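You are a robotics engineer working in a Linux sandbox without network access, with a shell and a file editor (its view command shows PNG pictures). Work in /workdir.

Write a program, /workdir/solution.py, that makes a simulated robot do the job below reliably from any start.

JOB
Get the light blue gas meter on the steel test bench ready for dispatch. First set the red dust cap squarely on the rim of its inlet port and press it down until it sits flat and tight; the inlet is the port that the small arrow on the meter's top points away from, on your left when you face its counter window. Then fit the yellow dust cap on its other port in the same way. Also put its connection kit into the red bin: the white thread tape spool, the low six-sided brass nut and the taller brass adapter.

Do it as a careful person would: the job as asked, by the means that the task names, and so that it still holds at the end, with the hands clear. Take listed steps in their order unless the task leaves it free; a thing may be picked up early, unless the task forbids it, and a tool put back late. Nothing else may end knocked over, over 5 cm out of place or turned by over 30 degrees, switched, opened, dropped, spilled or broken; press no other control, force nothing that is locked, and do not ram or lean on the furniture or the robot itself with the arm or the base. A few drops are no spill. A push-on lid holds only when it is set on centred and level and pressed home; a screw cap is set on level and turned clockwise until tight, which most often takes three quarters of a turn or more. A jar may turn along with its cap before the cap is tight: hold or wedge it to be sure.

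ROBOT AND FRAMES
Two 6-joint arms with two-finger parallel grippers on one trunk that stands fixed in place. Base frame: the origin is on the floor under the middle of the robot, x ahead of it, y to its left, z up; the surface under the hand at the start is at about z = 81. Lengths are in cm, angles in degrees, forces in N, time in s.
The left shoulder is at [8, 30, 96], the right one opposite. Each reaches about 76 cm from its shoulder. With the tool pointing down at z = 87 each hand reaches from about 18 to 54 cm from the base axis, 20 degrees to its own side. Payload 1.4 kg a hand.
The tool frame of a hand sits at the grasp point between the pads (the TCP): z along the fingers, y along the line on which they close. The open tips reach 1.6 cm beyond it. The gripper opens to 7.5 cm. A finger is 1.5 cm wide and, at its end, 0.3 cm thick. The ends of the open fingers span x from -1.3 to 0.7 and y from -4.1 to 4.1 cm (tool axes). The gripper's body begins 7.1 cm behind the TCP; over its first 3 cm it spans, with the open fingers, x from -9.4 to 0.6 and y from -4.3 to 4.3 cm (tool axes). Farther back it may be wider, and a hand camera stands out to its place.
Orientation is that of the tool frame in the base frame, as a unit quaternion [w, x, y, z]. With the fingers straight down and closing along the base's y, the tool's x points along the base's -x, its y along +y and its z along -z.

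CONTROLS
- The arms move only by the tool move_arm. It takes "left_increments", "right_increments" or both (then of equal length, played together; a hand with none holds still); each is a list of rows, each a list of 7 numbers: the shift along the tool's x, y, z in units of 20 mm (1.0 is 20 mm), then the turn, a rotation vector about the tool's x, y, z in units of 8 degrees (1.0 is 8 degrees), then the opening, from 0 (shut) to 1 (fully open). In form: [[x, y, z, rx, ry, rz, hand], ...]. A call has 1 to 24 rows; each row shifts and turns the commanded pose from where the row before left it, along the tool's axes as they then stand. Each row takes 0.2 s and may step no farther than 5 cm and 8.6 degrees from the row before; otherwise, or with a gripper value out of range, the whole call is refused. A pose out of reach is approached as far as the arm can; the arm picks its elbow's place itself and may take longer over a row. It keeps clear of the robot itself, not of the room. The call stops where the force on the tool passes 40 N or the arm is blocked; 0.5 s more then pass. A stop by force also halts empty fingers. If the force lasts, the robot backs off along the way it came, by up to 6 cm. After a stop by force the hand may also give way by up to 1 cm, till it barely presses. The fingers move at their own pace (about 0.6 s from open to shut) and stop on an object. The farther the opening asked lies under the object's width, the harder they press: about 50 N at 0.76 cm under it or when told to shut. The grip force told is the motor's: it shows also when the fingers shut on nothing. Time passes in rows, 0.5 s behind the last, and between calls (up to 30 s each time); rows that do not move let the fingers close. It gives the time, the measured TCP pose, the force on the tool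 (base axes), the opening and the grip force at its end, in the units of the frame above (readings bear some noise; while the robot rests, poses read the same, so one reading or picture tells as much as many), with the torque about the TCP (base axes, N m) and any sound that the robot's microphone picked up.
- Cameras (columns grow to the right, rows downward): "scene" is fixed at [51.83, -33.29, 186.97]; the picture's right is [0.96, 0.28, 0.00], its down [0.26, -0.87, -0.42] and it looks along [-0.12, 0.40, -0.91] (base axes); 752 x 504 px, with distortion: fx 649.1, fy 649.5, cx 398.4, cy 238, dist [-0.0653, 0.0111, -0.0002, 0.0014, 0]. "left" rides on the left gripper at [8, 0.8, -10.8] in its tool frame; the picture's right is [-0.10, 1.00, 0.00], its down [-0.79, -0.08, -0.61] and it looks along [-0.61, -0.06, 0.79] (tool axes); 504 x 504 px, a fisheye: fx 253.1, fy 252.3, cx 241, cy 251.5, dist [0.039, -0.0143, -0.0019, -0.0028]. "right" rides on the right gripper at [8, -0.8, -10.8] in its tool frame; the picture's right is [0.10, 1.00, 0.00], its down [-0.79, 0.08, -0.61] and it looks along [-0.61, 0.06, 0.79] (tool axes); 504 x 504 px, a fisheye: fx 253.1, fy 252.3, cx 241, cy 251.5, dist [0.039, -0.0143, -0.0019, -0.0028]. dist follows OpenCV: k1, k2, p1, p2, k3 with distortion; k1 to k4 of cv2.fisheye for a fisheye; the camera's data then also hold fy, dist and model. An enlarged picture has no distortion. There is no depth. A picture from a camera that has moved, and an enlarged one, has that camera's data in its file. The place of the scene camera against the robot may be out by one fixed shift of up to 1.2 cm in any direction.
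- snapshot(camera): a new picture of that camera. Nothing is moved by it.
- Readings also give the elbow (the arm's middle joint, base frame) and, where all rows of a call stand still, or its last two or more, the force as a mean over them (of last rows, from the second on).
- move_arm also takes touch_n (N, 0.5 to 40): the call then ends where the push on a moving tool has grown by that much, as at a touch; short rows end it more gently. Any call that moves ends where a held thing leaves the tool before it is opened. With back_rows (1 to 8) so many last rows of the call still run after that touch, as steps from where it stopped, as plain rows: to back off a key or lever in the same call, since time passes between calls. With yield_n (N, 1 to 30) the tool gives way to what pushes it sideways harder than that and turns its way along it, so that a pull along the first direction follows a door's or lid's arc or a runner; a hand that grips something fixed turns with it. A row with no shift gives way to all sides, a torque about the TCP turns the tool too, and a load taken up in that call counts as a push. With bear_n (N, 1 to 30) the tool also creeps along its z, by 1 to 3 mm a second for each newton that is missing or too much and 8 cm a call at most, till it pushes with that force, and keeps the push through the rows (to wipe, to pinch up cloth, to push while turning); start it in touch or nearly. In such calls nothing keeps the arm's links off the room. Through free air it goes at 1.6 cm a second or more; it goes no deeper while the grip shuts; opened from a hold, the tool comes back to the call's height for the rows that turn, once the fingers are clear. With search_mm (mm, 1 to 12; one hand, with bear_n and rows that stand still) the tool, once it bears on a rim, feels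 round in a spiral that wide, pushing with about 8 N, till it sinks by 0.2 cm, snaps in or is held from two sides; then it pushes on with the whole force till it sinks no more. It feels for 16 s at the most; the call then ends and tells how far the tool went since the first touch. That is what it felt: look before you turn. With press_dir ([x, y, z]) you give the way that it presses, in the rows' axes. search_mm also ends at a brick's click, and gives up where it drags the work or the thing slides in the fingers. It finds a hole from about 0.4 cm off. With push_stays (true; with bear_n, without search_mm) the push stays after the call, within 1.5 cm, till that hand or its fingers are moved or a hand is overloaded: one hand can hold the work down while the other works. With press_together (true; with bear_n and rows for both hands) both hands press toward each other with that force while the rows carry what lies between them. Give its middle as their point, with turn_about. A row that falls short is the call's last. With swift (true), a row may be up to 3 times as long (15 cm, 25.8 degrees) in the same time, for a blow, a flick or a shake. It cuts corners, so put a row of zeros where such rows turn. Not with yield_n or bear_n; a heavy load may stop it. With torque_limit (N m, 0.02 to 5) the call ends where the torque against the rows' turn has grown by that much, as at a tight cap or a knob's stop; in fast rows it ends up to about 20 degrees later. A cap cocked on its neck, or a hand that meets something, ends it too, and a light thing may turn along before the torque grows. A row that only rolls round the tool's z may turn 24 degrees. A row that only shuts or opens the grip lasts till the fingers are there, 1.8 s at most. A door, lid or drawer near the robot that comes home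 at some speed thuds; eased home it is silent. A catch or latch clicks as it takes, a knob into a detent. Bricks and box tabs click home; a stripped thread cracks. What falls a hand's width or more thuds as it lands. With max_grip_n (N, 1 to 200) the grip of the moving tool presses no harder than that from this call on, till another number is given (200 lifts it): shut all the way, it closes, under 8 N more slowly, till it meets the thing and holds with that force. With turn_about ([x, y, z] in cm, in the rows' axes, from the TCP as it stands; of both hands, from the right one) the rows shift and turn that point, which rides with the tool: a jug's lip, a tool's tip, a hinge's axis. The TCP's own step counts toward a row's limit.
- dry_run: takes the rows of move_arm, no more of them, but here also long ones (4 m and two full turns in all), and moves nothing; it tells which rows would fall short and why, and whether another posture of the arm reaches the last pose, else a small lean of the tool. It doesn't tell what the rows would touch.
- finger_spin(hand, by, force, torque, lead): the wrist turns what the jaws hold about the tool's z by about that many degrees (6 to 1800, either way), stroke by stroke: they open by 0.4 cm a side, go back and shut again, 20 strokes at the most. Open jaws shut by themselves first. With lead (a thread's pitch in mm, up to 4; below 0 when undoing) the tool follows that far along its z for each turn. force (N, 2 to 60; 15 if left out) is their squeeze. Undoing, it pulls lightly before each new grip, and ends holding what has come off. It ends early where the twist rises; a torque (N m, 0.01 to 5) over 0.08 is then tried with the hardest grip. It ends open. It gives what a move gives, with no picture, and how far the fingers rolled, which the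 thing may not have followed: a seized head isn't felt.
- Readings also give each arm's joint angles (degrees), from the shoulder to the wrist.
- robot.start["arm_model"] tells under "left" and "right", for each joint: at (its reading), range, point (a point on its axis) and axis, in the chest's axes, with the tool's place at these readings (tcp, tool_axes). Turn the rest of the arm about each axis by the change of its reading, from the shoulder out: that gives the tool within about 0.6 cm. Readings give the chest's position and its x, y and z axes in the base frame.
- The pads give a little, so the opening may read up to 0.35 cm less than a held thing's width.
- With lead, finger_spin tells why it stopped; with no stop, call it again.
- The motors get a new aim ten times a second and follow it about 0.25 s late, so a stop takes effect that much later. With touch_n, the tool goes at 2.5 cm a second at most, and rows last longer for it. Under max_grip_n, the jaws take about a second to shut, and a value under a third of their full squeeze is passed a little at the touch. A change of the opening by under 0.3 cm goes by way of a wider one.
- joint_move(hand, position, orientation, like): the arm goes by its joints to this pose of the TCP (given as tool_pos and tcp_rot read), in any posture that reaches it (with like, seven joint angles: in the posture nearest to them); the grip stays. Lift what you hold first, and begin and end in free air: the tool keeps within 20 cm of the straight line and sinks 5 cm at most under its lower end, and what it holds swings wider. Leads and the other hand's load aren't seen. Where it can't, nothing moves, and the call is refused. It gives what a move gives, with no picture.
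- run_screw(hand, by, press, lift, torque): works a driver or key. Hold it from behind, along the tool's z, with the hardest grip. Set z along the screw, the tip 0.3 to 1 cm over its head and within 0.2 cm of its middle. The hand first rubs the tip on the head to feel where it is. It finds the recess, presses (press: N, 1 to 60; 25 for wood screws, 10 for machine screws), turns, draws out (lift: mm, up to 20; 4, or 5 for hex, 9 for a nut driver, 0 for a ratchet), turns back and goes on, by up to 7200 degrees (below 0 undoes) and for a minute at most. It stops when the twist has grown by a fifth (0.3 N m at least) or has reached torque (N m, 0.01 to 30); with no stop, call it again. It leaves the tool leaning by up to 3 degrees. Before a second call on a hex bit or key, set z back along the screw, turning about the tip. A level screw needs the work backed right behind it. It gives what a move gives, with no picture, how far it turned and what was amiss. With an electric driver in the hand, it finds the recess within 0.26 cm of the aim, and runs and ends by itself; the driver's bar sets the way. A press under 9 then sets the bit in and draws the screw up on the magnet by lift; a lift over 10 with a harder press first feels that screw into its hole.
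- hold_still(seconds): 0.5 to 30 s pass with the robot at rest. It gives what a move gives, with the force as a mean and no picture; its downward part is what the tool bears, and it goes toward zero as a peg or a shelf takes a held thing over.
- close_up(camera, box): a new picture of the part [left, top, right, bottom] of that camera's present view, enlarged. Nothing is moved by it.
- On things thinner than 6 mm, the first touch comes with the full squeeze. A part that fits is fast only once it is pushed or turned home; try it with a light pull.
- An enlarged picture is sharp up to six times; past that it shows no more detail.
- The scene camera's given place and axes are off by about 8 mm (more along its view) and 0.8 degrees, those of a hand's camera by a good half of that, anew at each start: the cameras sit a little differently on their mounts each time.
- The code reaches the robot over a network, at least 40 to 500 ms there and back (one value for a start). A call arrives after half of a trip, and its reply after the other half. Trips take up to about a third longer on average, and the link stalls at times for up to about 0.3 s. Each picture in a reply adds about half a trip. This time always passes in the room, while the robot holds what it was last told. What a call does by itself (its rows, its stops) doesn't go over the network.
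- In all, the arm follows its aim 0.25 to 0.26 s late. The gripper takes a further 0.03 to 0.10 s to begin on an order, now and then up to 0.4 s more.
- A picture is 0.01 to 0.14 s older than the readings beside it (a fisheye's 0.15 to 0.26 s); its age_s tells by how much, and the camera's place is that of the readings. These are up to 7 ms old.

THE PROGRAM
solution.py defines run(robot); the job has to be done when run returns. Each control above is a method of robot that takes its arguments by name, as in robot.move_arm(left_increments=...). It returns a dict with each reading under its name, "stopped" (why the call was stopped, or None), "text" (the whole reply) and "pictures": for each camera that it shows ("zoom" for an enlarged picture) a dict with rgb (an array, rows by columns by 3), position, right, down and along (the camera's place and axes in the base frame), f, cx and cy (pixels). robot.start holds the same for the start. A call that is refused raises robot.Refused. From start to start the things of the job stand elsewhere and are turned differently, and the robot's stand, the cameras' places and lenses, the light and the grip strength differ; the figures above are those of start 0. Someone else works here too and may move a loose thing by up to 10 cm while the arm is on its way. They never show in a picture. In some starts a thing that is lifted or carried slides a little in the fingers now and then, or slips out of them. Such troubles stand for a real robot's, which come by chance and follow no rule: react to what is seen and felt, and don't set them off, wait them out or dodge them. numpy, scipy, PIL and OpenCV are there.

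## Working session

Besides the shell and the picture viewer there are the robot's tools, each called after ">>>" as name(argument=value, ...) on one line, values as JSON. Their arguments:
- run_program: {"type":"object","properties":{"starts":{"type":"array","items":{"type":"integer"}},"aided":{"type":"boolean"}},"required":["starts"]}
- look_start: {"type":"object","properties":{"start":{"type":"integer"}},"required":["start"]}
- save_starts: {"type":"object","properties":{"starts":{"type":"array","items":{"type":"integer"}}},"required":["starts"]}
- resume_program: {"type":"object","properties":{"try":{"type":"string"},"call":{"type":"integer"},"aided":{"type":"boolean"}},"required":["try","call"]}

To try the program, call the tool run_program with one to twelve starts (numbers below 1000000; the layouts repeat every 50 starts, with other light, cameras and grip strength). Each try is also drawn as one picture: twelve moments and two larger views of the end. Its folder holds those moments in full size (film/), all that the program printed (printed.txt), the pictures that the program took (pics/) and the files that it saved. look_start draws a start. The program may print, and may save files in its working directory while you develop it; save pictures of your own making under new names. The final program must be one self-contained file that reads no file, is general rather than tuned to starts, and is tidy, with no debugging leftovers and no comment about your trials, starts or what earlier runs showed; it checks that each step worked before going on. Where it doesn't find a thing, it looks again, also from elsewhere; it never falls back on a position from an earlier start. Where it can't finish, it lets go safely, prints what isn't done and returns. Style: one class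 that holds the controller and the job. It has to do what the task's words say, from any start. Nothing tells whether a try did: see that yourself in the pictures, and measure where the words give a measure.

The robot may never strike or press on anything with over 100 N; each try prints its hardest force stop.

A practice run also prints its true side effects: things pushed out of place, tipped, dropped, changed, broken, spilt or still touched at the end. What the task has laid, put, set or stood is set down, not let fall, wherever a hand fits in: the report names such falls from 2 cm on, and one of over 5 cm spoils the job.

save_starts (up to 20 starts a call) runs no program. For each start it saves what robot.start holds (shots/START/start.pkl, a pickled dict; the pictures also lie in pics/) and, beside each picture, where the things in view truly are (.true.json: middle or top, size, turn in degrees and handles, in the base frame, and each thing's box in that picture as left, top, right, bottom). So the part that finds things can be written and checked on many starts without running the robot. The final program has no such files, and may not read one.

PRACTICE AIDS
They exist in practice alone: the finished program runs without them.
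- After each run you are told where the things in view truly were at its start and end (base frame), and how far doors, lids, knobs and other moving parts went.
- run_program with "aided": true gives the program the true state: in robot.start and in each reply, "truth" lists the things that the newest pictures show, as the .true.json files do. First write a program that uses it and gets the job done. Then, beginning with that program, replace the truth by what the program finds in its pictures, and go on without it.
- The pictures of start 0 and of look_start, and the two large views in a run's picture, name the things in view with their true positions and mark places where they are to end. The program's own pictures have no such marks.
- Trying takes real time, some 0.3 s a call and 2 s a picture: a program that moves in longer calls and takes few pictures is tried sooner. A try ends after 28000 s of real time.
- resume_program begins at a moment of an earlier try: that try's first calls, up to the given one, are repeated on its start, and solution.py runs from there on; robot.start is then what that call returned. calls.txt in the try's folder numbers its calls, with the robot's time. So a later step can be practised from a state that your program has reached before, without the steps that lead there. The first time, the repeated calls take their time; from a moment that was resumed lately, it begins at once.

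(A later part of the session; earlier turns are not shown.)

```bash
cd /workdir; for r in 3 13 15; do cut -c1-175 runs/018_start$r/log.txt | grep -A40 'pick left adapter' | grep -v -e skew -e lip -e creep| head -32 | tail -20; echo; done; grep -n -e 'ty-15[89]' -e 'ty-160' runs/018_start15/log.txt | grep -e meter -e port | cut -c1-140
```

```text
[221 408] travel l at [59.8 27.7 96.7] tilt 27 hd 11 op 2.13
[222 408]   fit#74 bin hand [61.5 25.1 81.3] y1 ln [-0.  1.] sup 0.61 err [-0.4  0.3  0.3] ty0 tt0
[222 408]   best bin score 0.50 [59.49 28.17 87.44] [0. 0. 1.]
[222 408] == put left
[230 423] fingers l at [59.5 28.1 86.9] tilt 28 hd 11 op 3.01
[231 427] == locate bin left
[232 430] travel l at [54.4 24.6 99.2] tilt 25 hd -4 op 3.01
[233 430]   fit#75 bin hand [61.9 24.7 81.2] y-0 ln [1. 2.] sup 0.68 err [-0.  -0.1  0.2] ty0 tt0
[234 430]   fit#76 adapter hand [59.9 28.  81.4] y6 ln [0. 0.] sup 0.37 err [0. 0. 0.] ty-74 tt0
[234 430]      in sight 0.00
[234 430] == locate adapter left
[235 437] travel l at [ 48.7  26.7 100.4] tilt 32 hd -2 op 3.01
[236 437]   fit#77 adapter hand [63.6 23.4 82.2] y3 ln [1. 1.] sup 0.26 err [ 3.7 -4.6  0.8] ty-74 tt0
[238 437]   fit#78 adapter hand [62.5 23.6 83. ] y3 ln [ 0. -1.] sup 0.29 err [ 2.6 -4.4  1.6] ty-74 tt0
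[239 437]   fit#79 adapter hand [72.1 36.2 79.8] y53 ln [-0. -1.] sup 0.31 err [12.2  8.2 -1.6] ty-74 tt0
[239 437] == survey adapter
[240 448] travel l at [23.2 47.  98.9] tilt 3 hd 45 op 3.01
[242 448]   fit#80 adapter scene [59.8 29.1 82.4] y16 ln [-0.  0.] sup 0.84 err [-0.1  1.1  1. ] ty-74 tt0
[244 457] travel l at [ 51.5  23.1 101. ] tilt 26 hd 29 op 3.01
[245 457]   fit#81 adapter hand [59.3 28.3 80.9] y28 ln [-0. -1.] sup 0.34 err [-0.6  0.3 -0.5] ty-74 tt0

[250 429] travel l at [58.5 28.  96.6] tilt 25 hd 3 op 1.99
[251 429]   fit#67 bin hand [60.7 25.2 81.8] y2 ln [-0.  0.] sup 0.67 err [-0.5  0.2  0.8] ty0 tt0
[251 429]   best bin score 0.34 [57.93 28.43 86.67] [0. 0. 1.]
[251 429] == put left
[258 442] fingers l at [57.8 28.4 86.2] tilt 26 hd 4 op 2.88
[259 445] == locate bin left
[260 447] travel l at [53.7 26.2 99.8] tilt 26 hd -14 op 2.88
[261 447]   fit#68 bin hand [61.2 25.2 81.6] y1 ln [0. 3.] sup 0.69 err [0.  0.2 0.6] ty0 tt0
[262 447]   fit#69 adapter hand [58.5 28.8 81.6] y-0 ln [-1.  0.] sup 0.25 err [0.1 0.1 0.2] ty-156 tt0
[262 447]      in sight 0.00
[262 447] == locate adapter left
[263 452] travel l at [51.7 27.2 97.9] tilt 26 hd -3 op 2.88
[264 452]   fit#70 adapter hand [62.3 24.7 82.5] y14 ln [-0.  0.] sup 0.24 err [ 3.9 -4.   1.1] ty-156 tt0
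[264 452]      in sight 0.30
[266 452]   fit#71 adapter hand [63.7 24.6 82.8] y3 ln [-0.  2.] sup 0.28 err [ 5.3 -4.1  1.4] ty-156 tt0
[267 452]   fit#72 adapter hand [70.  36.6 80.8] y3 ln [-1. -1.] sup 0.27 err [11.6  7.9 -0.6] ty-156 tt0
[267 452]      in sight 0.20
[268 452]   fit#73 adapter hand [55.3 48.5 82.7] y1 ln [ 1. -0.] sup 0.15 err [-3.1 19.8  1.3] ty-156 tt0
[268 452] == survey adapter
[270 465] travel l at [23.1 47.1 99. ] tilt 3 hd 43 op 2.88

[246 403] travel l at [55.7 26.4 96.6] tilt 23 hd 2 op 1.97
[247 403]   fit#72 bin hand [58.4 23.7 81.4] y0 ln [-1.  0.] sup 0.65 err [-0.6  0.2  0.4] ty0 tt0
[247 403]   best bin score 0.40 [55.79 26.9  87.73] [0. 0. 1.]
[247 403] == put left
[256 416] fingers l at [55.7 27.  87.2] tilt 23 hd 8 op 2.85
[257 420] == locate bin left
[258 422] travel l at [ 52.   24.  104.4] tilt 26 hd -6 op 2.85
[259 422]   fit#73 bin hand [58.9 23.4 81.1] y-1 ln [1. 2.] sup 0.66 err [-0.1 -0.1  0.1] ty0 tt0
[260 422]   fit#74 adapter hand [55.9 26.8 81.2] y1 ln [-0. -1.] sup 0.30 err [ 0.   0.  -0.2] ty-148 tt0
[260 422]      in sight 0.00
[260 422] == locate adapter left
[261 428] travel l at [49.1 26.3 98. ] tilt 25 hd -4 op 2.85
[262 428]   fit#75 adapter hand [59.3 22.6 82.8] y-1 ln [ 0. -1.] sup 0.33 err [ 3.4 -4.2  1.4] ty-148 tt0
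[262 428]      in sight 0.37
[264 428]   fit#76 adapter hand [59.1 22.7 83. ] y-1 ln [-0.  0.] sup 0.28 err [ 3.2 -4.1  1.6] ty-148 tt0
[264 428]      in sight 0.32
[265 428]   fit#77 adapter hand [69.4 35.  79.3] y9 ln [ 0. -1.] sup 0.26 err [13.5  8.2 -2.1] ty-148 tt0
[266 428]   fit#78 adapter hand [52.2 47.  80.7] y-0 ln [-0. -0.] sup 0.12 err [-3.7 20.2 -0.7] ty-148 tt0
[266 428] == survey adapter
[267 439] travel l at [23.  47.3 99. ] tilt 3 hd 42 op 2.85

4:[18 17]   fit#0 meter scene [ 53.3  -0.8 106.8] y22 ln [-0. -0.] sup 0.84 err [ 0.9 -0.1  1.3] ty-158 tt0
28:[38 43]   fit#18 meter hand [ 53.1  -0.8 106. ] y-159 ln [2. 3.] sup 0.75 err [ 0.7 -0.1  0.4] ty-158 tt0
56:[58 79]   fit#24 meter hand [ 51.9  -0.1 105.5] y-158 ln [ 2. -1.] sup 0.72 err [-0.5  0.1 -0. ] ty-160 tt0
59:[60 79]   fit#25 meter hand [ 46.6  -8.1 106.8] y105 ln [ 1. -2.] sup 0.25 err [-5.8 -7.9  1.2] ty-160 tt0
60:[60 79]   fit#26 meter hand [ 51.7   0.  105.7] y21 ln [1. 0.] sup 0.61 err [-0.6  0.2  0.1] ty-160 tt0
61:[61 79]   fit#27 meter hand [ 54.8  31.3 109.7] y174 ln [2. 1.] sup 0.17 err [ 2.4 31.5  4.2] ty-160 tt0
62:[61 79]   fit#28 meter hand [ 65.5  35.9 110.7] y57 ln [0. 1.] sup 0.45 err [13.2 36.1  5.1] ty-160 tt0
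63:[62 79]   fit#29 meter hand [ 56.1  41.5 109.6] y144 ln [-0. -1.] sup 0.18 err [ 3.8 41.7  4. ] ty-160 tt0
64:[62 79]   fit#30 meter hand [ 65.2  43.8 110.2] y57 ln [-0. -1.] sup 0.35 err [12.8 44.   4.6] ty-160 tt0
65:[63 79]   fit#31 meter hand [ 64.   60.9 107.4] y137 ln [1. 1.] sup 0.18 err [11.7 61.1  1.8] ty-160 tt0
66:[63 79]   fit#32 meter hand [ 73.4  60.8 107.2] y48 ln [ 2. -1.] sup 0.29 err [21.  61.   1.7] ty-160 tt0
67:[64 79]   fit#33 meter hand [ 61.8  63.6 103. ] y-1 ln [-1. -1.] sup 0.16 err [ 9.5 63.8 -2.6] ty-160 tt0
68:[64 79]   fit#34 meter hand [ 73.   68.9 103. ] y48 ln [-2. -1.] sup 0.21 err [20.7 69.1 -2.6] ty-160 tt0
70:[66 79]   fit#35 meter scene [ 53.5  -0.8 108.1] y22 ln [ 0. -0.] sup 0.60 err [ 1.1 -0.6  2.5] ty-160 tt0
71:[66 79]   fit#36 meter scene [ 53.2  -0.4 107.3] y20 ln [-0. -0.] sup 0.75 err [ 0.9 -0.2  1.8] ty-160 tt0
74:[68 108]   fit#37 meter hand [ 52.2  -0.2 105.1] y-158 ln [ 1. -1.] sup 0.73 err [-0.2  0.  -0.4] ty-160 tt0
81:[71 112]   fit#39 port hand [ 58.8   2.2 105.7] y-158 ln [1. 1.] sup 0.57 err [0.3 0.2 0.1] ty-160 tt0
86:[79 119]   fit#41 port hand [ 58.7   2.5 105.8] y-158 ln [-0.  0.] sup 0.55 err [0.2 0.5 0.2] ty-160 tt0
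108:[113 159]   fit#43 meter hand [ 52.3   0.3 105.8] y-159 ln [-0.  0.] sup 0.77 err [-0.1  0.5  0.2] ty-160 tt0
129:[125 189]   fit#46 meter hand [ 52.2   0.1 105.6] y-159 ln [ 1. -0.] sup 0.77 err [-0.1  0.3  0. ] ty-160 tt0
136:[128 193]   fit#48 port hand [ 46.2  -2.4 105.6] y-159 ln [-0. -1.] sup 0.65 err [-0.1  0.   0. ] ty-160 tt0
141:[134 198]   fit#50 port hand [ 46.2  -2.2 105.8] y-159 ln [-0.  0.] sup 0.57 err [0.  0.2 0.2] ty-160 tt0
163:[173 257]   fit#52 meter hand [ 52.2  -0.2 104.2] y-159 ln [ 3. -3.] sup 0.68 err [-0.2 -0.  -1.4] ty-160 tt0
```

```bash
cd /workdir; ls; wc -l src/*; cat src/a_head.py; cat src/f_arm.py
```

```text
build.sh
dev
pics
runs
shots
solution.py
src
src_v1
src_v2
start0
   86 src/a_head.py
   68 src/b_camera.py
   67 src/c_shapes.py
   54 src/d_models.py
  105 src/e_fit.py
   92 src/e_spot.py
  145 src/f_arm.py
  741 src/g_job.py
 1358 total
"""Cap both ports of the light blue gas meter and put its connection kit into the red bin.

Lengths are in cm, angles in degrees and forces in N, in the base frame unless said otherwise.
"""
from types import SimpleNamespace

import cv2
import numpy as np
from scipy.ndimage import map_coordinates
from scipy.optimize import least_squares
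from scipy.spatial.transform import Rotation

UP = np.array([0.0, 0.0, 1.0])
SIDE = {'left': 1.0, 'right': -1.0}
PLAN_CELL = 0.2  # cm per pixel of a plan view
ATTEMPTS = 5

CAPS = {'red cap': 'inlet', 'yellow cap': 'outlet'}
KIT = ('tape', 'nut', 'adapter')
LOOKALIKES = ('yellow cap', 'nut', 'adapter')
BENCH = 81.0
METER_HEIGHT = 24.57  # from the bench to the feet of the ports
PORTS = {'inlet': -6.5, 'outlet': 6.5}  # along the meter's arrow
RIM = 3.43  # over a port's foot
SKIRT = 1.2  # how far a cap sinks over the rim
BIN_FLOOR = 0.4
BIN_WALLS = (  # x, y, half size and height, in the bin's own frame
    (-5.55, 0, (0.2, 7.9), 8), (5.55, 0, (0.2, 7.9), 8), (0, 7.75, (5.7, 0.2), 8), (0, 7.1, (5.5, 0.5), 7),
    (0, -7.6, (5.7, 0.3), 4.6), (-5.1, -7.75, (0.5, 0.2), 8), (5.1, -7.75, (0.5, 0.2), 8))
DROPS = {0: 0, 0.7: -0.3, 1.4: -0.55, 2.8: -1.5}  # heights for letting go where the hand is cramped, and their merit
HIGHEST_RELEASE = 4.4  # over the bin's foot
GRIP_WIDTH = {'red cap': 4.3, 'yellow cap': 4.3, 'tape': 5.4, 'nut': 3.9, 'adapter': 2.2}
GRIP_HEIGHT = {'red cap': 0.2, 'yellow cap': 0.2, 'tape': 0.2, 'nut': 0.3, 'adapter': 2.7}  # of the fingertips
LEAST_ROOM = -0.2
NO_GOOD = -99.0

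FULL_OPENING = 7.5
PARKED = np.array([23.0, 47, 99])  # these places are for the left hand; the right one's are mirrored
CLEAR = np.array([33.0, 36, 97])
LOOKOUTS = (((33, 32, 105), 20, 0), ((34, 12, 120), 45, -20), ((34, 46, 105), 20, 10))  # place, tilt, heading
TILTS = np.arange(10, 86, 2.5)
HEADINGS = np.arange(-90, 91, 5)


# ---------------------------------------------------------------- rotations

def turn(axis, degrees):
    """Rotation about the x, y or z axis (0, 1, 2); an array of angles gives a stack."""
    angle = np.radians(degrees)
    i, j = (axis + 1) % 3, (axis + 2) % 3
    matrix = np.zeros(np.shape(angle) + (3, 3))
    matrix[..., axis, axis] = 1
    matrix[..., i, i] = matrix[..., j, j] = np.cos(angle)
    matrix[..., j, i], matrix[..., i, j] = np.sin(angle), -np.sin(angle)
    return matrix


def to_vector(matrix):
    return Rotation.from_matrix(matrix).as_rotvec(degrees=True)


def to_matrix(vector):
    return Rotation.from_rotvec(vector, degrees=True).as_matrix()


def attitude(tilt, heading):
    """Tool axes with the fingers raised by tilt from straight down toward heading, closing level."""
    return turn(2, heading) @ turn(1, 180 - tilt)


def heading_of(frames):
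    """The level direction in which a tilted tool points."""
    return unit(np.cross(frames[..., 1], UP))


def length(vectors):
    return np.linalg.norm(vectors, axis=-1)


def unit(vectors):
    return vectors / (length(vectors)[..., None] + 1e-9)


def wrap(degrees, period=360):
    return (degrees + period / 2) % period - period / 2


# ---------------------------------------------------------------- the arms and their room

JOINT_LOW = np.array([-140, -88, 14, -88, 2, -118])
JOINT_HIGH = np.array([140, 118, 175, 88, 178, 118])
JOINT_RESERVE = np.array([5, 5, 20, 6, 8, 8])
STIFFNESS = np.array([80, 80, 80, 10, 10, 10])  # N m per radian
FRICTION = np.array([0.22, 0.55, 0.45, 0.3, 0.3, 0.25])  # by how much a command leads a joint that just moves
MOST_LEAD = np.array([1.0, 2.2, 2.2, 2.5, 1.5, 1.5])
WRIST_TO_TCP = np.array([4.4, 0, 16.63])
PAD = np.array([-0.1, 0, 0.8])  # the middle of the pads' ends
TIP_CORNER = np.array([0.65, 0, 1.6])  # the corner of the fingertips that is lowest when the tool is tilted


def forward(hand, joints):
    """Tool pose for six joint angles (or a stack of them), with each joint's axis and a point on it."""
    s = SIDE[hand]
    q = np.moveaxis(joints, -1, 0)
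    frame = turn(2, -s * q[0])
    point = np.broadcast_to([6, 30 * s, 96], frame.shape[:-1])
    axes, points = [-s * frame[..., 2]], [point]
    for link, axis, sign, angle in (([2, 0, 0], 1, 1, q[1]), ([0, 0, 26.4], 1, 1, q[2]), ([-6, 0, 24.5], 1, 1, q[3]),
                                    ([0, 0, 7.4], 0, -s, q[4] - 90), ([0, 0, 0], 2, -s, q[5])):
        point = point + frame @ link
        axes.append(sign * frame[..., axis])
        points.append(point)
        frame = frame @ turn(axis, sign * angle)
    return point + frame @ WRIST_TO_TCP, frame, np.stack(axes, -2), np.stack(points, -2)


def inverse(hand, position, frame):
    """Joint angles for a tool pose (or a stack of them); a pose out of reach gives a stretched elbow."""
    s = SIDE[hand]
    x, y, z = np.moveaxis(position - frame @ WRIST_TO_TCP - [6, 30 * s, 96], -1, 0)
    azimuth = np.degrees(np.arctan2(y, x))
    wrist = turn(2, -azimuth) @ frame
    pitch = np.arctan2(wrist[..., 0, 2], wrist[..., 2, 2]) % (2 * np.pi)
    yaw, roll = -np.arcsin(wrist[..., 1, 2]), np.arctan2(wrist[..., 1, 0], wrist[..., 1, 1])
    out, up = np.hypot(x, y) - 2 - 7.4 * np.sin(pitch), z - 7.4 * np.cos(pitch)
    bend = np.arccos(np.clip((out ** 2 + up ** 2 - 26.4 ** 2 - 25.22 ** 2) / (2 * 26.4 * 25.22), -1, 1))
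    shoulder = np.arctan2(out, up) - np.arctan2(25.22 * np.sin(bend), 26.4 + 25.22 * np.cos(bend))
    shoulder, elbow = np.degrees(shoulder), np.degrees(bend) + 13.76
    return np.stack([-s * azimuth, shoulder, elbow, np.degrees(pitch) - shoulder - elbow,
                     90 - s * np.degrees(yaw), -s * np.degrees(roll)], -1)


def reachable(joints, reserve=1.0):
    return np.all((joints > JOINT_LOW + reserve * JOINT_RESERVE) & (joints < JOINT_HIGH - reserve * 6), -1)


def slant(hand, positions, frames, height):
    """The level step back, for each cm of rise, that a tool needs to get this much higher within reach."""
    steps = -0.9 * heading_of(frames)
    for share in (0.6, 0.3, 0):
        step = -share * heading_of(frames)
        fits = reachable(inverse(hand, positions + height * (UP + step), frames), 0.8)
        steps = np.where(fits[..., None], step, steps)
    return steps


def hand_spheres(hand, opening):
    """Spheres (x, y, z, radius) in the tool frame that stand for the gripper and its camera."""
    chains = [[(-4.4, 0, -10.5, 3.2), (-4.4, 0, -16.6, 3.5), (-7, 0, -18, 4)],
              [(1, 0, -12.1, 0.7), (8, 0.8 * SIDE[hand], -12.1, 0.7)], [(8.8, 0.9 * SIDE[hand], -11.8, 1.6)] * 2]
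    for s in (1, -1):
        sections = [(0.15, 1.45, 0.15), (0.3, 0, 0.3), (0.65, -2, 0.65), (1.1, -4, 1.1), (2.3, -6.3, 1.3)]
        for edge in ([0.5, 0.35, 0, -0.45, -0.6], [-0.45, -1.8, -3.5, -5.2, -8.2]):
            chains.append([(x, s * (opening / 2 + y), z, r) for x, (y, z, r) in zip(edge, sections)])
        chains.append([(-0.6, s * (opening / 2 + 2.3), -6.3, 1.3), (-8.2, s * (opening / 2 + 2.3), -6.3, 1.3)])
        chains.append([(-0.3, 0, -8, 0.9), (-0.3, s * 3.4, -8, 0.9), (-0.3, s * 3.4, -10, 0.9), (-8.5, s * 3.4, -9, 0.9)])
    spheres = []
    for chain in map(np.array, chains):
        for a, b in zip(chain, chain[1:]):
            spheres.append(np.linspace(a, b, int(length(b - a) / max(0.9, 1.3 * a[3])) + 1, endpoint=False))
        spheres.append(chain[-1:])
    return np.vstack(spheres)


def load_spheres(held):
    """The same for a thing in the hand."""
    model = SHAPES[held.name]
    return np.array([[*(held.offset + held.axis * z), model.half[0]] for z in (0.3, model.height - 0.3)])


def solid(centre, half, low, high, yaw=0.0, corner=0.0):
    """An upright box with rounded corners, as an obstacle."""
    return np.array([*centre[:2], (low + high) / 2, half[0] - corner, half[1] - corner, (high - low) / 2, yaw, corner])


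def distance_to(solids, points):
    nearest = np.full(points.shape[:-1], 99, np.float32)
    px, py, pz = np.moveaxis(points.astype(np.float32), -1, 0)
    for x, y, z, half_x, half_y, half_z, yaw, corner in np.array(solids, np.float32):
        cos, sin = np.cos(np.radians(yaw)), np.sin(np.radians(yaw))
        u, v = np.abs((px - x) * cos + (py - y) * sin) - half_x, np.abs((py - y) * cos - (px - x) * sin) - half_y
        out = np.hypot(np.maximum(u, 0), np.maximum(v, 0)) + np.minimum(np.maximum(u, v), 0) - corner
        up = np.abs(pz - z) - half_z
        nearest = np.minimum(nearest, np.hypot(np.maximum(out, 0), np.maximum(up, 0)) + np.minimum(np.maximum(out, up), 0))
    return nearest


def clearance(hand, joints, spheres, solids, forearm=True):
    """Least distance of the spheres, and of the forearm, from the solids for each set of joint angles."""
    position, frame, _, points = forward(hand, joints)
    centres = position[..., None, :] + spheres[:, :3] @ np.swapaxes(frame, -1, -2)
    gap = (distance_to(solids, centres) - spheres[:, 3]).min(-1)
    if forearm:
        links = np.moveaxis(np.linspace(points[..., 2, :], points[..., 3, :], 6), 0, -2)
        gap = np.minimum(gap, distance_to(solids, links).min(-1) - 4.5)
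    return gap


def joint_path(waypoints, step):
    """Joint angles along straight legs between waypoints, the tool moving about step cm from one to the next."""
    legs = []
    for a, b in zip(waypoints, waypoints[1:]):
        travel = length((b - a) * [0.9, 0.9, 0.75, 0.45, 0.35, 0.3])
        legs.append(np.linspace(a, b, int(travel / step) + 2)[1:])
    return np.vstack(legs)


def plan_path(hand, start, goal, spheres, solids, margin, least_x):
    """Waypoints of a short way that keeps the margin and stays beyond least_x, as far as its ends do; None if none is found."""
    ends = np.array([start, goal])
    gaps, places = clearance(hand, ends, spheres, solids), forward(hand, ends)[0]

    def free(waypoints):
        path = joint_path(waypoints, 2.0)
        track = forward(hand, path)[0]
        needed = np.minimum(margin, (gaps - 0.3 + 0.3 * length(track[:, None] - places)).min(1))
        return track[:, 0].min() > min(least_x, *places[:, 0] - 1) and np.all(clearance(hand, path, spheres, solids) > needed)

    if free(ends):
        return ends
    generator = np.random.default_rng(0)
    for count, spread in ((1, 8), (1, 16), (2, 12), (1, 30), (2, 25), (2, 40)):
        shares = np.sort(generator.random((400, count, 1)), 1)
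        vias = start + shares * (goal - start) + generator.normal(0, spread, (400, count, 6)) * [0.7, 1, 1, 1, 0.5, 0.2]
        vias = vias[reachable(vias, 0.5).all(1) & (clearance(hand, vias, spheres, solids) > margin).all(1)]
        routes = [np.vstack([start, via, goal]) for via in vias]
        for route in sorted(routes, key=lambda route: len(joint_path(route, 1.0)))[:80]:
            if free(route):
                return route
    return None
```

```bash
cd /workdir; sed -n 1,420p src/g_job.py
```

```text
# ---------------------------------------------------------------- the job

class Job:
    """Moves the arms, keeps track of the things and does the job. A step that fails raises RuntimeError."""

    def __init__(self, robot):
        self.robot = robot
        self.reading = robot.start
        self.snapped = False
        self.aim = {hand: self.joints(hand) for hand in SIDE}  # the joint angles last commanded
        self.opening = dict.fromkeys(SIDE, FULL_OPENING)
        self.held = dict.fromkeys(SIDE)
        self.skew = {hand: np.eye(3) for hand in SIDE}  # the true tool axes in those that the motors tell
        self.doubt = {hand: 3.5 ** 2 * np.eye(3) for hand in SIDE}  # the covariance of the skew
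        self.mount = {hand: np.zeros(3) for hand in SIDE}
        self.lenses = {camera: make_view(picture) for camera, picture in robot.start['pictures'].items()}
        self.gains = {camera: white_balance(lens.rgb) for camera, lens in self.lenses.items()}
        self.shapes = dict(SHAPES)
        self.things = {}
        self.evidence = {}  # how sure it is which way round the meter and the bin stand
        self.capped = []
        self.stowed = {}  # where the things in the bin stand, in the bin's own frame
        self.bench = BENCH  # as the readings of the hand at work have it
        self.edge = None

    # ------------------------------------------------------------ moving

    def pose(self, hand):
        w, x, y, z = self.reading[hand + '_tcp_rot']
        return np.array(self.reading[hand + '_tool_pos']), Rotation.from_quat([x, y, z, w]).as_matrix()

    def joints(self, hand):
        return inverse(hand, *self.pose(hand))

    def play(self, hand, path):
        """Command the tool through the poses of these joint angles."""
        path = np.array(path)
        while len(path):
            positions, frames = forward(hand, np.vstack([self.aim[hand], path[:24]]))[:2]
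            shifts = np.einsum('nji,nj->ni', frames[:-1], np.diff(positions, axis=0)) / 2
            turns = to_vector(np.swapaxes(frames[:-1], 1, 2) @ frames[1:]) / 8
            rows = np.c_[shifts, turns, np.full(len(shifts), self.opening[hand] / FULL_OPENING)]
            self.reading = self.robot.move_arm(**{hand + '_increments': rows.tolist()})
            self.snapped |= any(line.startswith('heard') and 'snap' in line for line in self.reading['text'].splitlines())
            stopped, held = self.reading['stopped'] or '', self.held[hand]
            self.aim[hand] = self.joints(hand) if stopped else path[len(rows) - 1]
            if held and ('left the tool' in stopped or self.reading[hand + '_opening'] < held.width - 1.0):
                self.held[hand] = None
                raise RuntimeError(f'the {held.name} slipped out of the fingers')
            if stopped and 'left the tool' not in stopped:
                raise RuntimeError(stopped)
            path = path[length(path - self.aim[hand]).argmin():] if stopped else path[len(rows):]

    def set_fingers(self, hand, opening):
        self.opening[hand] = min(opening, FULL_OPENING)
        self.play(hand, [self.aim[hand]] * 4)

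    def spheres(self, hand, opening):
        """The hand as it truly stands, in the tool frame that the motors tell."""
        spheres = hand_spheres(hand, opening)
        spheres[:, :3] = spheres[:, :3] @ self.skew[hand].T
        return spheres

    def solids(self, without=()):
        """What is known to stand in the room, the bench first. A bin that is left out keeps its walls."""
        edge = self.edge or 36
        back = max([edge + 27 if self.edge else 80] + [thing.origin[0] + 9 for thing in self.things.values()])
        solids = [solid((edge + 50, 0), (50, 150), 50, self.bench), solid((back + 20, 0), (20, 150), self.bench, 150),
                  solid((2, 0), (11, 38), 80, 95)]
        for name, thing in self.things.items():
            at, yaw, model, z = thing.origin, thing.yaw, SHAPES[name], thing.origin[2]
            if name == 'meter':
                solids += [solid(at, model.half, self.bench, z, yaw, 1.5), solid(at, (10.7, 7.7), z - 15, z - 12, yaw),
                           solid(self.place(name, [0, -9, 0]), (7, 2), z - 11, z - 2.2, yaw)]
                solids += [solid(self.port(port), (2.2, 2.2), z, z + 3.9, corner=2.2)
                           for port in PORTS if port not in without]
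            elif name not in without:
                solids.append(solid(at, model.half, z, z + model.height, yaw, 0 if name == 'bin' else model.half[0]))
            elif name == 'bin':
                solids += [solid(self.place(name, [x, y, 0]), half, z, z + top, yaw) for x, y, half, top in BIN_WALLS]
        return solids

    def travel(self, hand, position, frame):
        """Go to a pose by a way that keeps clear of everything known, and over the bench with a load."""
        spheres = self.spheres(hand, max(self.reading[hand + '_opening'], self.opening[hand]))
        held = self.held[hand]
        if held:
            spheres = np.vstack([spheres, load_spheres(held)])
        goal = inverse(hand, position, frame)
        if not reachable(goal, 0.3):
            raise RuntimeError('a pose is out of reach')
        for margin, least_x in ((3.5, self.edge + 2 if held and self.edge else 0), (3.5, 0), (1.5, 0)):
            route = plan_path(hand, self.joints(hand), goal, spheres, self.solids(), margin, least_x)
            if route is not None:
                break
        else:
            raise RuntimeError('there is no free way')
        self.play(hand, np.vstack([joint_path([self.aim[hand], *route[1:]], 2.3), goal]))
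        if length(self.pose(hand)[0] - position) > 3:
            self.aim[hand] = self.joints(hand)
            raise RuntimeError('the arm did not arrive')

    def creep(self, hand, position, frame, tolerance=0.12, calls=6):
        """Go straight to a nearby pose and close in on it, taking up each joint's friction."""
        if not reachable(inverse(hand, position, frame), 0.3):
            raise RuntimeError('a pose is out of reach')
        before, wanted = None, np.zeros(6)
        for _ in range(calls):
            joints = self.joints(hand)
            here, axes, joint_axes, joint_points = forward(hand, joints)
            miss = np.r_[position - here, to_vector(frame @ axes.T)] * [1, 1, 0.5, 0.03, 0.03, 0.03]
            if length(miss[:3]) < tolerance and length(miss[3:]) < 0.04:
                break
            lead = self.aim[hand] - joints
            if before is None:
                shares = np.linspace(0, 1, int(length(miss * [1, 1, 2, 6, 6, 6])) + 2)[1:, None]
                line = inverse(hand, here + shares * (position - here), to_matrix(shares * miss[3:] / 0.03) @ axes)
                change, stuck = line[-1] - joints, 0
            else:
                jacobian = np.c_[np.radians(np.cross(joint_axes, here - joint_points)) * [1, 1, 0.5], joint_axes * 0.03].T
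                change = np.linalg.solve(jacobian.T @ jacobian + 0.05 ** 2 * np.eye(6), jacobian.T @ miss)
                damping = np.where(change * lead < 0, 0.15, 0.04)
                change = 0.85 * np.linalg.solve(jacobian.T @ jacobian + np.diag(damping ** 2), jacobian.T @ miss)
                stuck = (np.abs(joints - before) < 0.3 * np.abs(wanted)) & (change * wanted > 0)
                line = joint_path([joints, joints + change], 1.0)
            way = np.sign(change)
            push = np.maximum(way * lead + 0.25 * stuck * FRICTION, FRICTION * (0.8 if before is None else 0.5))
            lead = np.clip(np.where(np.abs(change) > 0.025, way * push, lead), -MOST_LEAD, MOST_LEAD)
            before, wanted = joints, change
            self.play(hand, joint_path([self.aim[hand], *(line + lead)], 2.3))

    def rise(self, hand, height):
        """Lift the tool as steeply as the arm can."""
        position, frame = self.pose(hand)
        for step in np.arange(height, 0, -1):
            higher = position + step * (UP + slant(hand, position, frame, step))
            if reachable(inverse(hand, higher, frame), 0.35):
                self.creep(hand, higher, frame, calls=1)
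                return

    def is_parked(self, hand):
        return length(self.pose(hand)[0] - PARKED * [1, SIDE[hand], 1]) < 3

    def park(self, *hands):
        for hand in hands:
            if not self.is_parked(hand) and not self.held[hand]:
                self.travel(hand, PARKED * [1, SIDE[hand], 1], attitude(0, 45 * SIDE[hand]))

    # ------------------------------------------------------------ choosing poses

    def grips(self, hand, name):
        """For each of TILTS, at heading 0: the tool's axes, and the way from the TCP to a gripped thing's origin."""
        frames = attitude(TILTS, 0)
        levers = frames @ PAD
        levers[:, 2] = (frames @ TIP_CORNER)[:, 2] - GRIP_HEIGHT[name]
        return frames @ self.skew[hand].T, levers

    def present_grip(self, hand):
        """The same for the thing in the hand, held upright."""
        held = self.held[hand]
        across = unit(np.array([0, 1, 0]) - held.axis[1] * held.axis)
        frame = np.array([np.cross(across, held.axis), across, held.axis])
        return frame[None], (frame @ held.offset)[None]

    def rate(self, hand, grips, target, opening, without, rises, enough=2.0):
        """Score each grip at each of HEADINGS by the room that the hand has at these rises over the target."""
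        swings = turn(2, HEADINGS)
        frames = swings @ grips[0][:, None]
        positions = target - np.einsum('hij,gj->ghi', swings, grips[1])
        steps = slant(hand, positions, frames, rises[-1])
        joints = [inverse(hand, positions + rise * UP + max(rise, 0) * steps, frames) for rise in rises]
        room = np.where(reachable(joints[rises.index(0)]) & reachable(joints[-1], 0.7), enough, NO_GOOD)
        spheres = self.spheres(hand, opening)
        bench, *others = self.solids(without)
        others = [other for other in others if distance_to([other], target) < 35]
        for angles in joints:
            live = room > LEAST_ROOM
            room[live] = np.minimum.reduce([room[live], clearance(hand, angles[live], spheres, others),
                                            clearance(hand, angles[live], spheres[spheres[:, 2] < -7.5], [bench])])
        score = np.where(room > LEAST_ROOM, room - 0.004 * np.abs(joints[0][..., 4] - 90), NO_GOOD)
        return SimpleNamespace(positions=positions, frames=frames, ways=UP + steps, score=score)

    def best(self, hand, rating, what, inertia=0.0):
        """The best pose of a rating and its way up. Inertia is the cost of each degree that the hand must turn."""
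        turns = length(to_vector(self.pose(hand)[1].T @ rating.frames.reshape(-1, 3, 3))).reshape(rating.score.shape)
        index = np.unravel_index((rating.score - inertia * turns).argmax(), turns.shape)
        if rating.score[index] < NO_GOOD / 2:
            raise RuntimeError(f'there is no room for the hand at the {what}')
        return rating.positions[index], rating.frames[index], rating.ways[index]

    def viewpoint(self, hand, name, attempt):
        """A pose from which the hand's camera sees a thing well; each attempt looks from another side."""
        target = self.things[name].origin + UP * SHAPES[name].height / 2
        radial = np.degrees(np.arctan2(target[1] - 30 * SIDE[hand], target[0] - 6))
        wanted_slope, wanted_range = {'meter': (28, 24), 'bin': (55, 28)}.get(name, (48, 23))
        slope, below, swing, distance = (grid.ravel() for grid in np.meshgrid(
            np.arange(20, 71, 7), (14, 22, 30, 38), np.arange(-50, 51, 10), np.arange(20, 45, 4)))
        frames = attitude(52 - slope + below, radial + swing) @ self.skew[hand].T
        eyes = target - distance[:, None] * (turn(2, radial + swing) @ turn(1, slope))[..., 0]
        positions = eyes - frames @ self.lenses[hand].eye
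        joints = inverse(hand, positions, frames)
        cost = (np.abs(slope - wanted_slope) / 10 + np.abs(below - 22) / 12 + np.abs(distance - wanted_range) / 5
                + np.abs(swing - (0, 30, -30)[attempt % 3]) / 20 + 99 * ~reachable(joints, 0.8))
        cost += 2 * np.maximum(0, 6 - clearance(hand, joints, self.spheres(hand, FULL_OPENING), self.solids()))
        if name not in ('meter', 'bin'):
            sight = np.linspace(eyes, target, 10)[:-1]
            cost += 3 * np.maximum(0, 2.5 - distance_to(self.solids((name, 'bin')), sight).min(0))
        if self.held[hand] and self.edge:
            cost += np.maximum(0, self.edge + 3 - positions[:, 0]) / 2
        return positions[cost.argmin()], frames[cost.argmin()]

    # ------------------------------------------------------------ the cameras

    def corrected(self, camera, view):
        """Put a hand camera's view where the camera truly is."""
        if camera in SIDE:
            lens = self.lenses[camera]
            frame = view.axes @ lens.axes.T
            view.pivot = view.eye - frame @ lens.eye
            frame = frame @ self.skew[camera]
            view.eye, view.axes = view.pivot + frame @ (lens.eye + self.mount[camera]), frame @ lens.axes
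        return view

    def snapshot(self, camera):
        view = make_view(self.robot.snapshot(camera=camera)['pictures'][camera])
        view.rgb *= self.gains[camera]
        return self.corrected(camera, view)

    def zoom(self, camera, whole, middle, radius):
        """An enlarged picture of the part of a camera's view that shows a ball round a point."""
        pixels = project(whole, middle + radius * np.vstack([whole.axes.T, -whole.axes.T]))
        box = np.clip([pixels.min(0), pixels.max(0)], 0, whole.rgb.shape[1::-1])
        view = make_view(self.robot.close_up(camera=camera, box=box.astype(int).ravel().tolist())['pictures']['zoom'])
        view.rgb *= self.gains[camera]
        return view

    def close_up(self, camera, middle, radius):
        """A close-up of a place in the room; None if it is out of the camera's view."""
        whole = SimpleNamespace(**vars(self.lenses[camera]))
        if camera in SIDE:
            position, frame = self.pose(camera)
            whole.eye, whole.axes = position + frame @ whole.eye, frame @ whole.axes
        whole = self.corrected(camera, whole)
        if inside(whole, project(whole, middle)) and unit(middle - whole.eye) @ whole.axes[:, 2] > 0.6:
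            return self.corrected(camera, self.zoom(camera, whole, middle, radius))
        return None

    def in_tool_frame(self, hand, view):
        position, frame = self.pose(hand)
        view.eye, view.axes = (view.eye - position) @ frame, frame.T @ view.axes
        return view

    def calibrate(self, hand):
        """Learn how a hand's camera sits from its own fingers, seen against changing backgrounds on the way to park."""
        self.play(hand, [self.aim[hand]])
        self.lenses[hand] = self.in_tool_frame(hand, make_view(self.robot.snapshot(camera=hand)['pictures'][hand]))
        brightest = 0
        for place, heading in ((CLEAR, 0), (CLEAR, 25), (PARKED, 45), (PARKED, 90), (PARKED, 10), (PARKED, 45)):
            goal = inverse(hand, place * [1, SIDE[hand], 1], attitude(0, heading * SIDE[hand]))
            self.play(hand, joint_path([self.aim[hand], goal, goal], 2.3))
            view = self.in_tool_frame(hand, self.zoom(hand, self.lenses[hand], np.zeros(3), 6.5))
            view.rgb = brightest = np.maximum(brightest, view.rgb)
            shift = mount_error(view) if heading == 45 else None
            if shift is not None:
                self.mount[hand] = shift
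                return
        print(f'the {hand} camera could not be checked against its fingers')

    def level(self, hand, fit):
        """Learn the hand's skew from how an upright thing seems to lean, and correct the fit by it."""
        view = fit.view
        frame = view.axes @ self.lenses[hand].axes.T
        lean = np.degrees(np.cross(fit.axes[:, 2], UP))[:2]
        noise = 0.6 ** 2 * np.eye(2) + (fit.axes @ fit.covariance[3:, 3:] @ fit.axes.T)[:2, :2]
        doubt = self.doubt[hand] + 0.7 ** 2 * np.eye(3)
        gain = doubt @ frame[:2].T @ np.linalg.inv(frame[:2] @ doubt @ frame[:2].T + noise)
        self.skew[hand] = self.skew[hand] @ to_matrix(gain @ lean)
        self.doubt[hand] = doubt - gain @ frame[:2] @ doubt
        correction = to_matrix(frame @ gain @ lean)
        fit.origin, view.eye = view.pivot + (np.array([fit.origin, view.eye]) - view.pivot) @ correction.T
        fit.axes, view.axes = correction @ fit.axes, correction @ view.axes

    # ------------------------------------------------------------ finding things

    def place(self, name, offset):
        """A point given in a thing's own frame."""
        thing = self.things[name]
        return thing.origin + turn(2, thing.yaw) @ offset

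    def port(self, port):
        """The middle of a port's foot on the meter's top."""
        return self.place('meter', [PORTS[port], 0, 0])

    def match(self, view, name, origin, yaw, reach):
        """The best fit of a thing's shape near a place; any yaw is tried if none is given."""
        model = self.shapes[name]
        if not model.period:
            yaws = [yaw or 0]
        else:
            yaws = np.arange(0, model.period, 7.5) if yaw is None else yaw + np.arange(-10, 11, 5)
        by_hand = hasattr(view, 'pivot')
        ranges = 1 + np.linspace(-1, 1, 7) * min(reach / length(origin - view.eye), 0.1) if by_hand else [1]
        poses = [(view.eye + (origin - view.eye) * r, turn(2, y)) for r in ranges for y in yaws]
        lean = 4 if by_hand else 0.5
        fit = best_fit(view, model, poses, reach, lean)
        return both_ports(view, model, fit, lean) if name == 'meter' else fit

    def support_in_sight(self, name, view, fit):
        """A fit's support without the parts of the outline that the meter and the bin's walls hide."""
        if name in ('meter', 'port', 'bin'):
            return fit.support
        rays = fit.points + unit(view.eye - fit.points) * np.arange(0.6, 40, 0.3)[:, None, None]
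        clear = distance_to(self.solids((*CAPS, *KIT, *PORTS, 'bin'))[1:], rays).min(0) > 0
        return fit.hits[clear].mean() if clear.mean() > 0.25 else 0

    def examine(self, name, camera, origin, yaw, reach):
        """Fit a thing's shape to a close-up of a place. Returns the fit, or None if the thing is not there."""
        model = self.shapes[name]
        radius = length([*model.half, model.height / 2]) + 0.6 * reach
        view = self.close_up(camera, origin + UP * model.height / 2, radius)
        if view is None:
            return None
        fit = self.match(view, name, origin, yaw, reach)
        if fit.shown < 0.6 or fit.axes[2, 2] < 0.97:
            return None
        if max(fit.support, self.support_in_sight(name, view, fit) - 0.05) < model.support:
            return None
        if name in LOOKALIKES and fit.support < 0.65:
            rivals = [self.match(view, rival, fit.origin, None, 1.5) for rival in LOOKALIKES if rival != name]
            if max(rival.support for rival in rivals) > fit.support:
                return None
        if camera == 'scene':
            ray = fit.origin - view.eye
            fit.origin = view.eye + ray * (origin[2] - view.eye[2]) / ray[2]
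        fit.view, fit.rise = view, fit.origin[2] - origin[2]
        return fit if abs(fit.rise) < 3.5 else None

    def record(self, name, camera, fit):
        """Take a fit as the thing's place; False if it is the meter and its arrow cannot be read."""
        if camera in SIDE and name != 'bin':
            self.level(camera, fit)
        yaw = np.degrees(np.arctan2(fit.axes[1, 0], fit.axes[0, 0]))
        if name in ('meter', 'bin'):
            evidence = (arrow_match if name == 'meter' else lip_match)(fit.view, fit.origin, yaw)
            evidence *= 0.3 if self.held.get(camera) else 1
            if name in self.things and abs(wrap(yaw - self.things[name].yaw, 180)) < 45:
                evidence += self.evidence[name] * np.sign(90 - abs(wrap(yaw - self.things[name].yaw)))
            if name == 'meter' and abs(evidence) < 0.2:
                return False
            self.evidence[name] = min(abs(evidence), 0.45)
            yaw += 0 if evidence > 0 else 180
        self.things[name] = SimpleNamespace(origin=fit.origin, yaw=yaw)
        if name == 'bin':
            for item, offset in self.stowed.items():
                self.things[item].origin = self.place('bin', offset)
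        foot = fit.origin[2] - METER_HEIGHT * (name == 'meter')
        if abs(foot - self.bench) < 4 and name not in self.stowed:
            for other, thing in self.things.items():
                if other != name and not (name == 'bin' and other in self.stowed):
                    thing.origin = thing.origin + UP * (foot - self.bench)
            self.bench = foot
        return True

    def confirm(self, name, camera, reach=2.0):
        """Measure a thing anew where it was last seen; False if it is not there."""
        thing = self.things[name]
        fit = self.examine(name, camera, thing.origin, thing.yaw if name in ('meter', 'bin') else None, reach)
        return bool(fit) and self.record(name, camera, fit)

    def scan(self, name, camera, view):
        """Search a whole picture for a thing: on the bench, and for what may have fallen, on the meter too."""
        model = self.shapes[name]
        places = spots(view, model, self.bench + METER_HEIGHT * (name == 'meter'), 5)
        if name in self.things:
            places.sort(key=lambda place: length(place - self.things[name].origin))
        if name in CAPS and 'meter' in self.things:
            top = self.things['meter'].origin
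            places += [place for place in spots(view, model, top[2], 5) if length(place - top) < 13]
        fits = []
        for place in places:
            fit = self.examine(name, camera, place, None, 1.5 + 0.5 * model.half[1])
            if fit and fit.support > model.support + 0.07:
                fits.append(fit)
                if fit.support > model.support + 0.17:
                    break
        return bool(fits) and self.record(name, camera, max(fits, key=lambda fit: fit.support))

    def survey(self, *names):
        """Look for things with the scene camera and, failing that, along the bench with the hands' cameras."""
        self.park(*SIDE)
        view = self.snapshot('scene')
        missing = [name for name in names if not self.scan(name, 'scene', view)]
        for hand in sorted(SIDE, reverse=any(name in CAPS for name in missing)):
            for position, tilt, heading in LOOKOUTS:
                if missing and not any(self.held.values()):
                    self.travel(hand, np.array(position) * [1, SIDE[hand], 1], attitude(tilt, heading * SIDE[hand]))
                    view = self.snapshot(hand)
                    missing = [name for name in missing if not self.scan(name, hand, view)]
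            self.park(hand)

    def locate(self, name, wanted_hand=None):
        """Measure a thing and its small neighbours from close by, searching if need be. Returns the hand used."""
        for attempt in range(3):
            if name in self.things:
                hand = wanted_hand or ('left' if self.things[name].origin[1] > -3 else 'right')
                self.park(*(other for other in SIDE if other != hand))
                self.travel(hand, *self.viewpoint(hand, name, attempt))
                if name not in ('meter', 'bin'):
                    for other in self.things.keys() - {name, 'meter', 'bin', *self.stowed}:
                        if length(self.things[other].origin - self.things[name].origin) < 16:
                            self.confirm(other, hand, 4.0)
                if self.confirm(name, hand, 4.0) or self.scan(name, hand, self.snapshot(hand)):
                    return hand
            self.survey(name)
        raise RuntimeError(f'the {name} is nowhere to be seen')

    def find_edge(self, hand, name):
        """Measure the bench's front edge from beside a thing that has just been located."""
        for attempt in range(1, 4):
```

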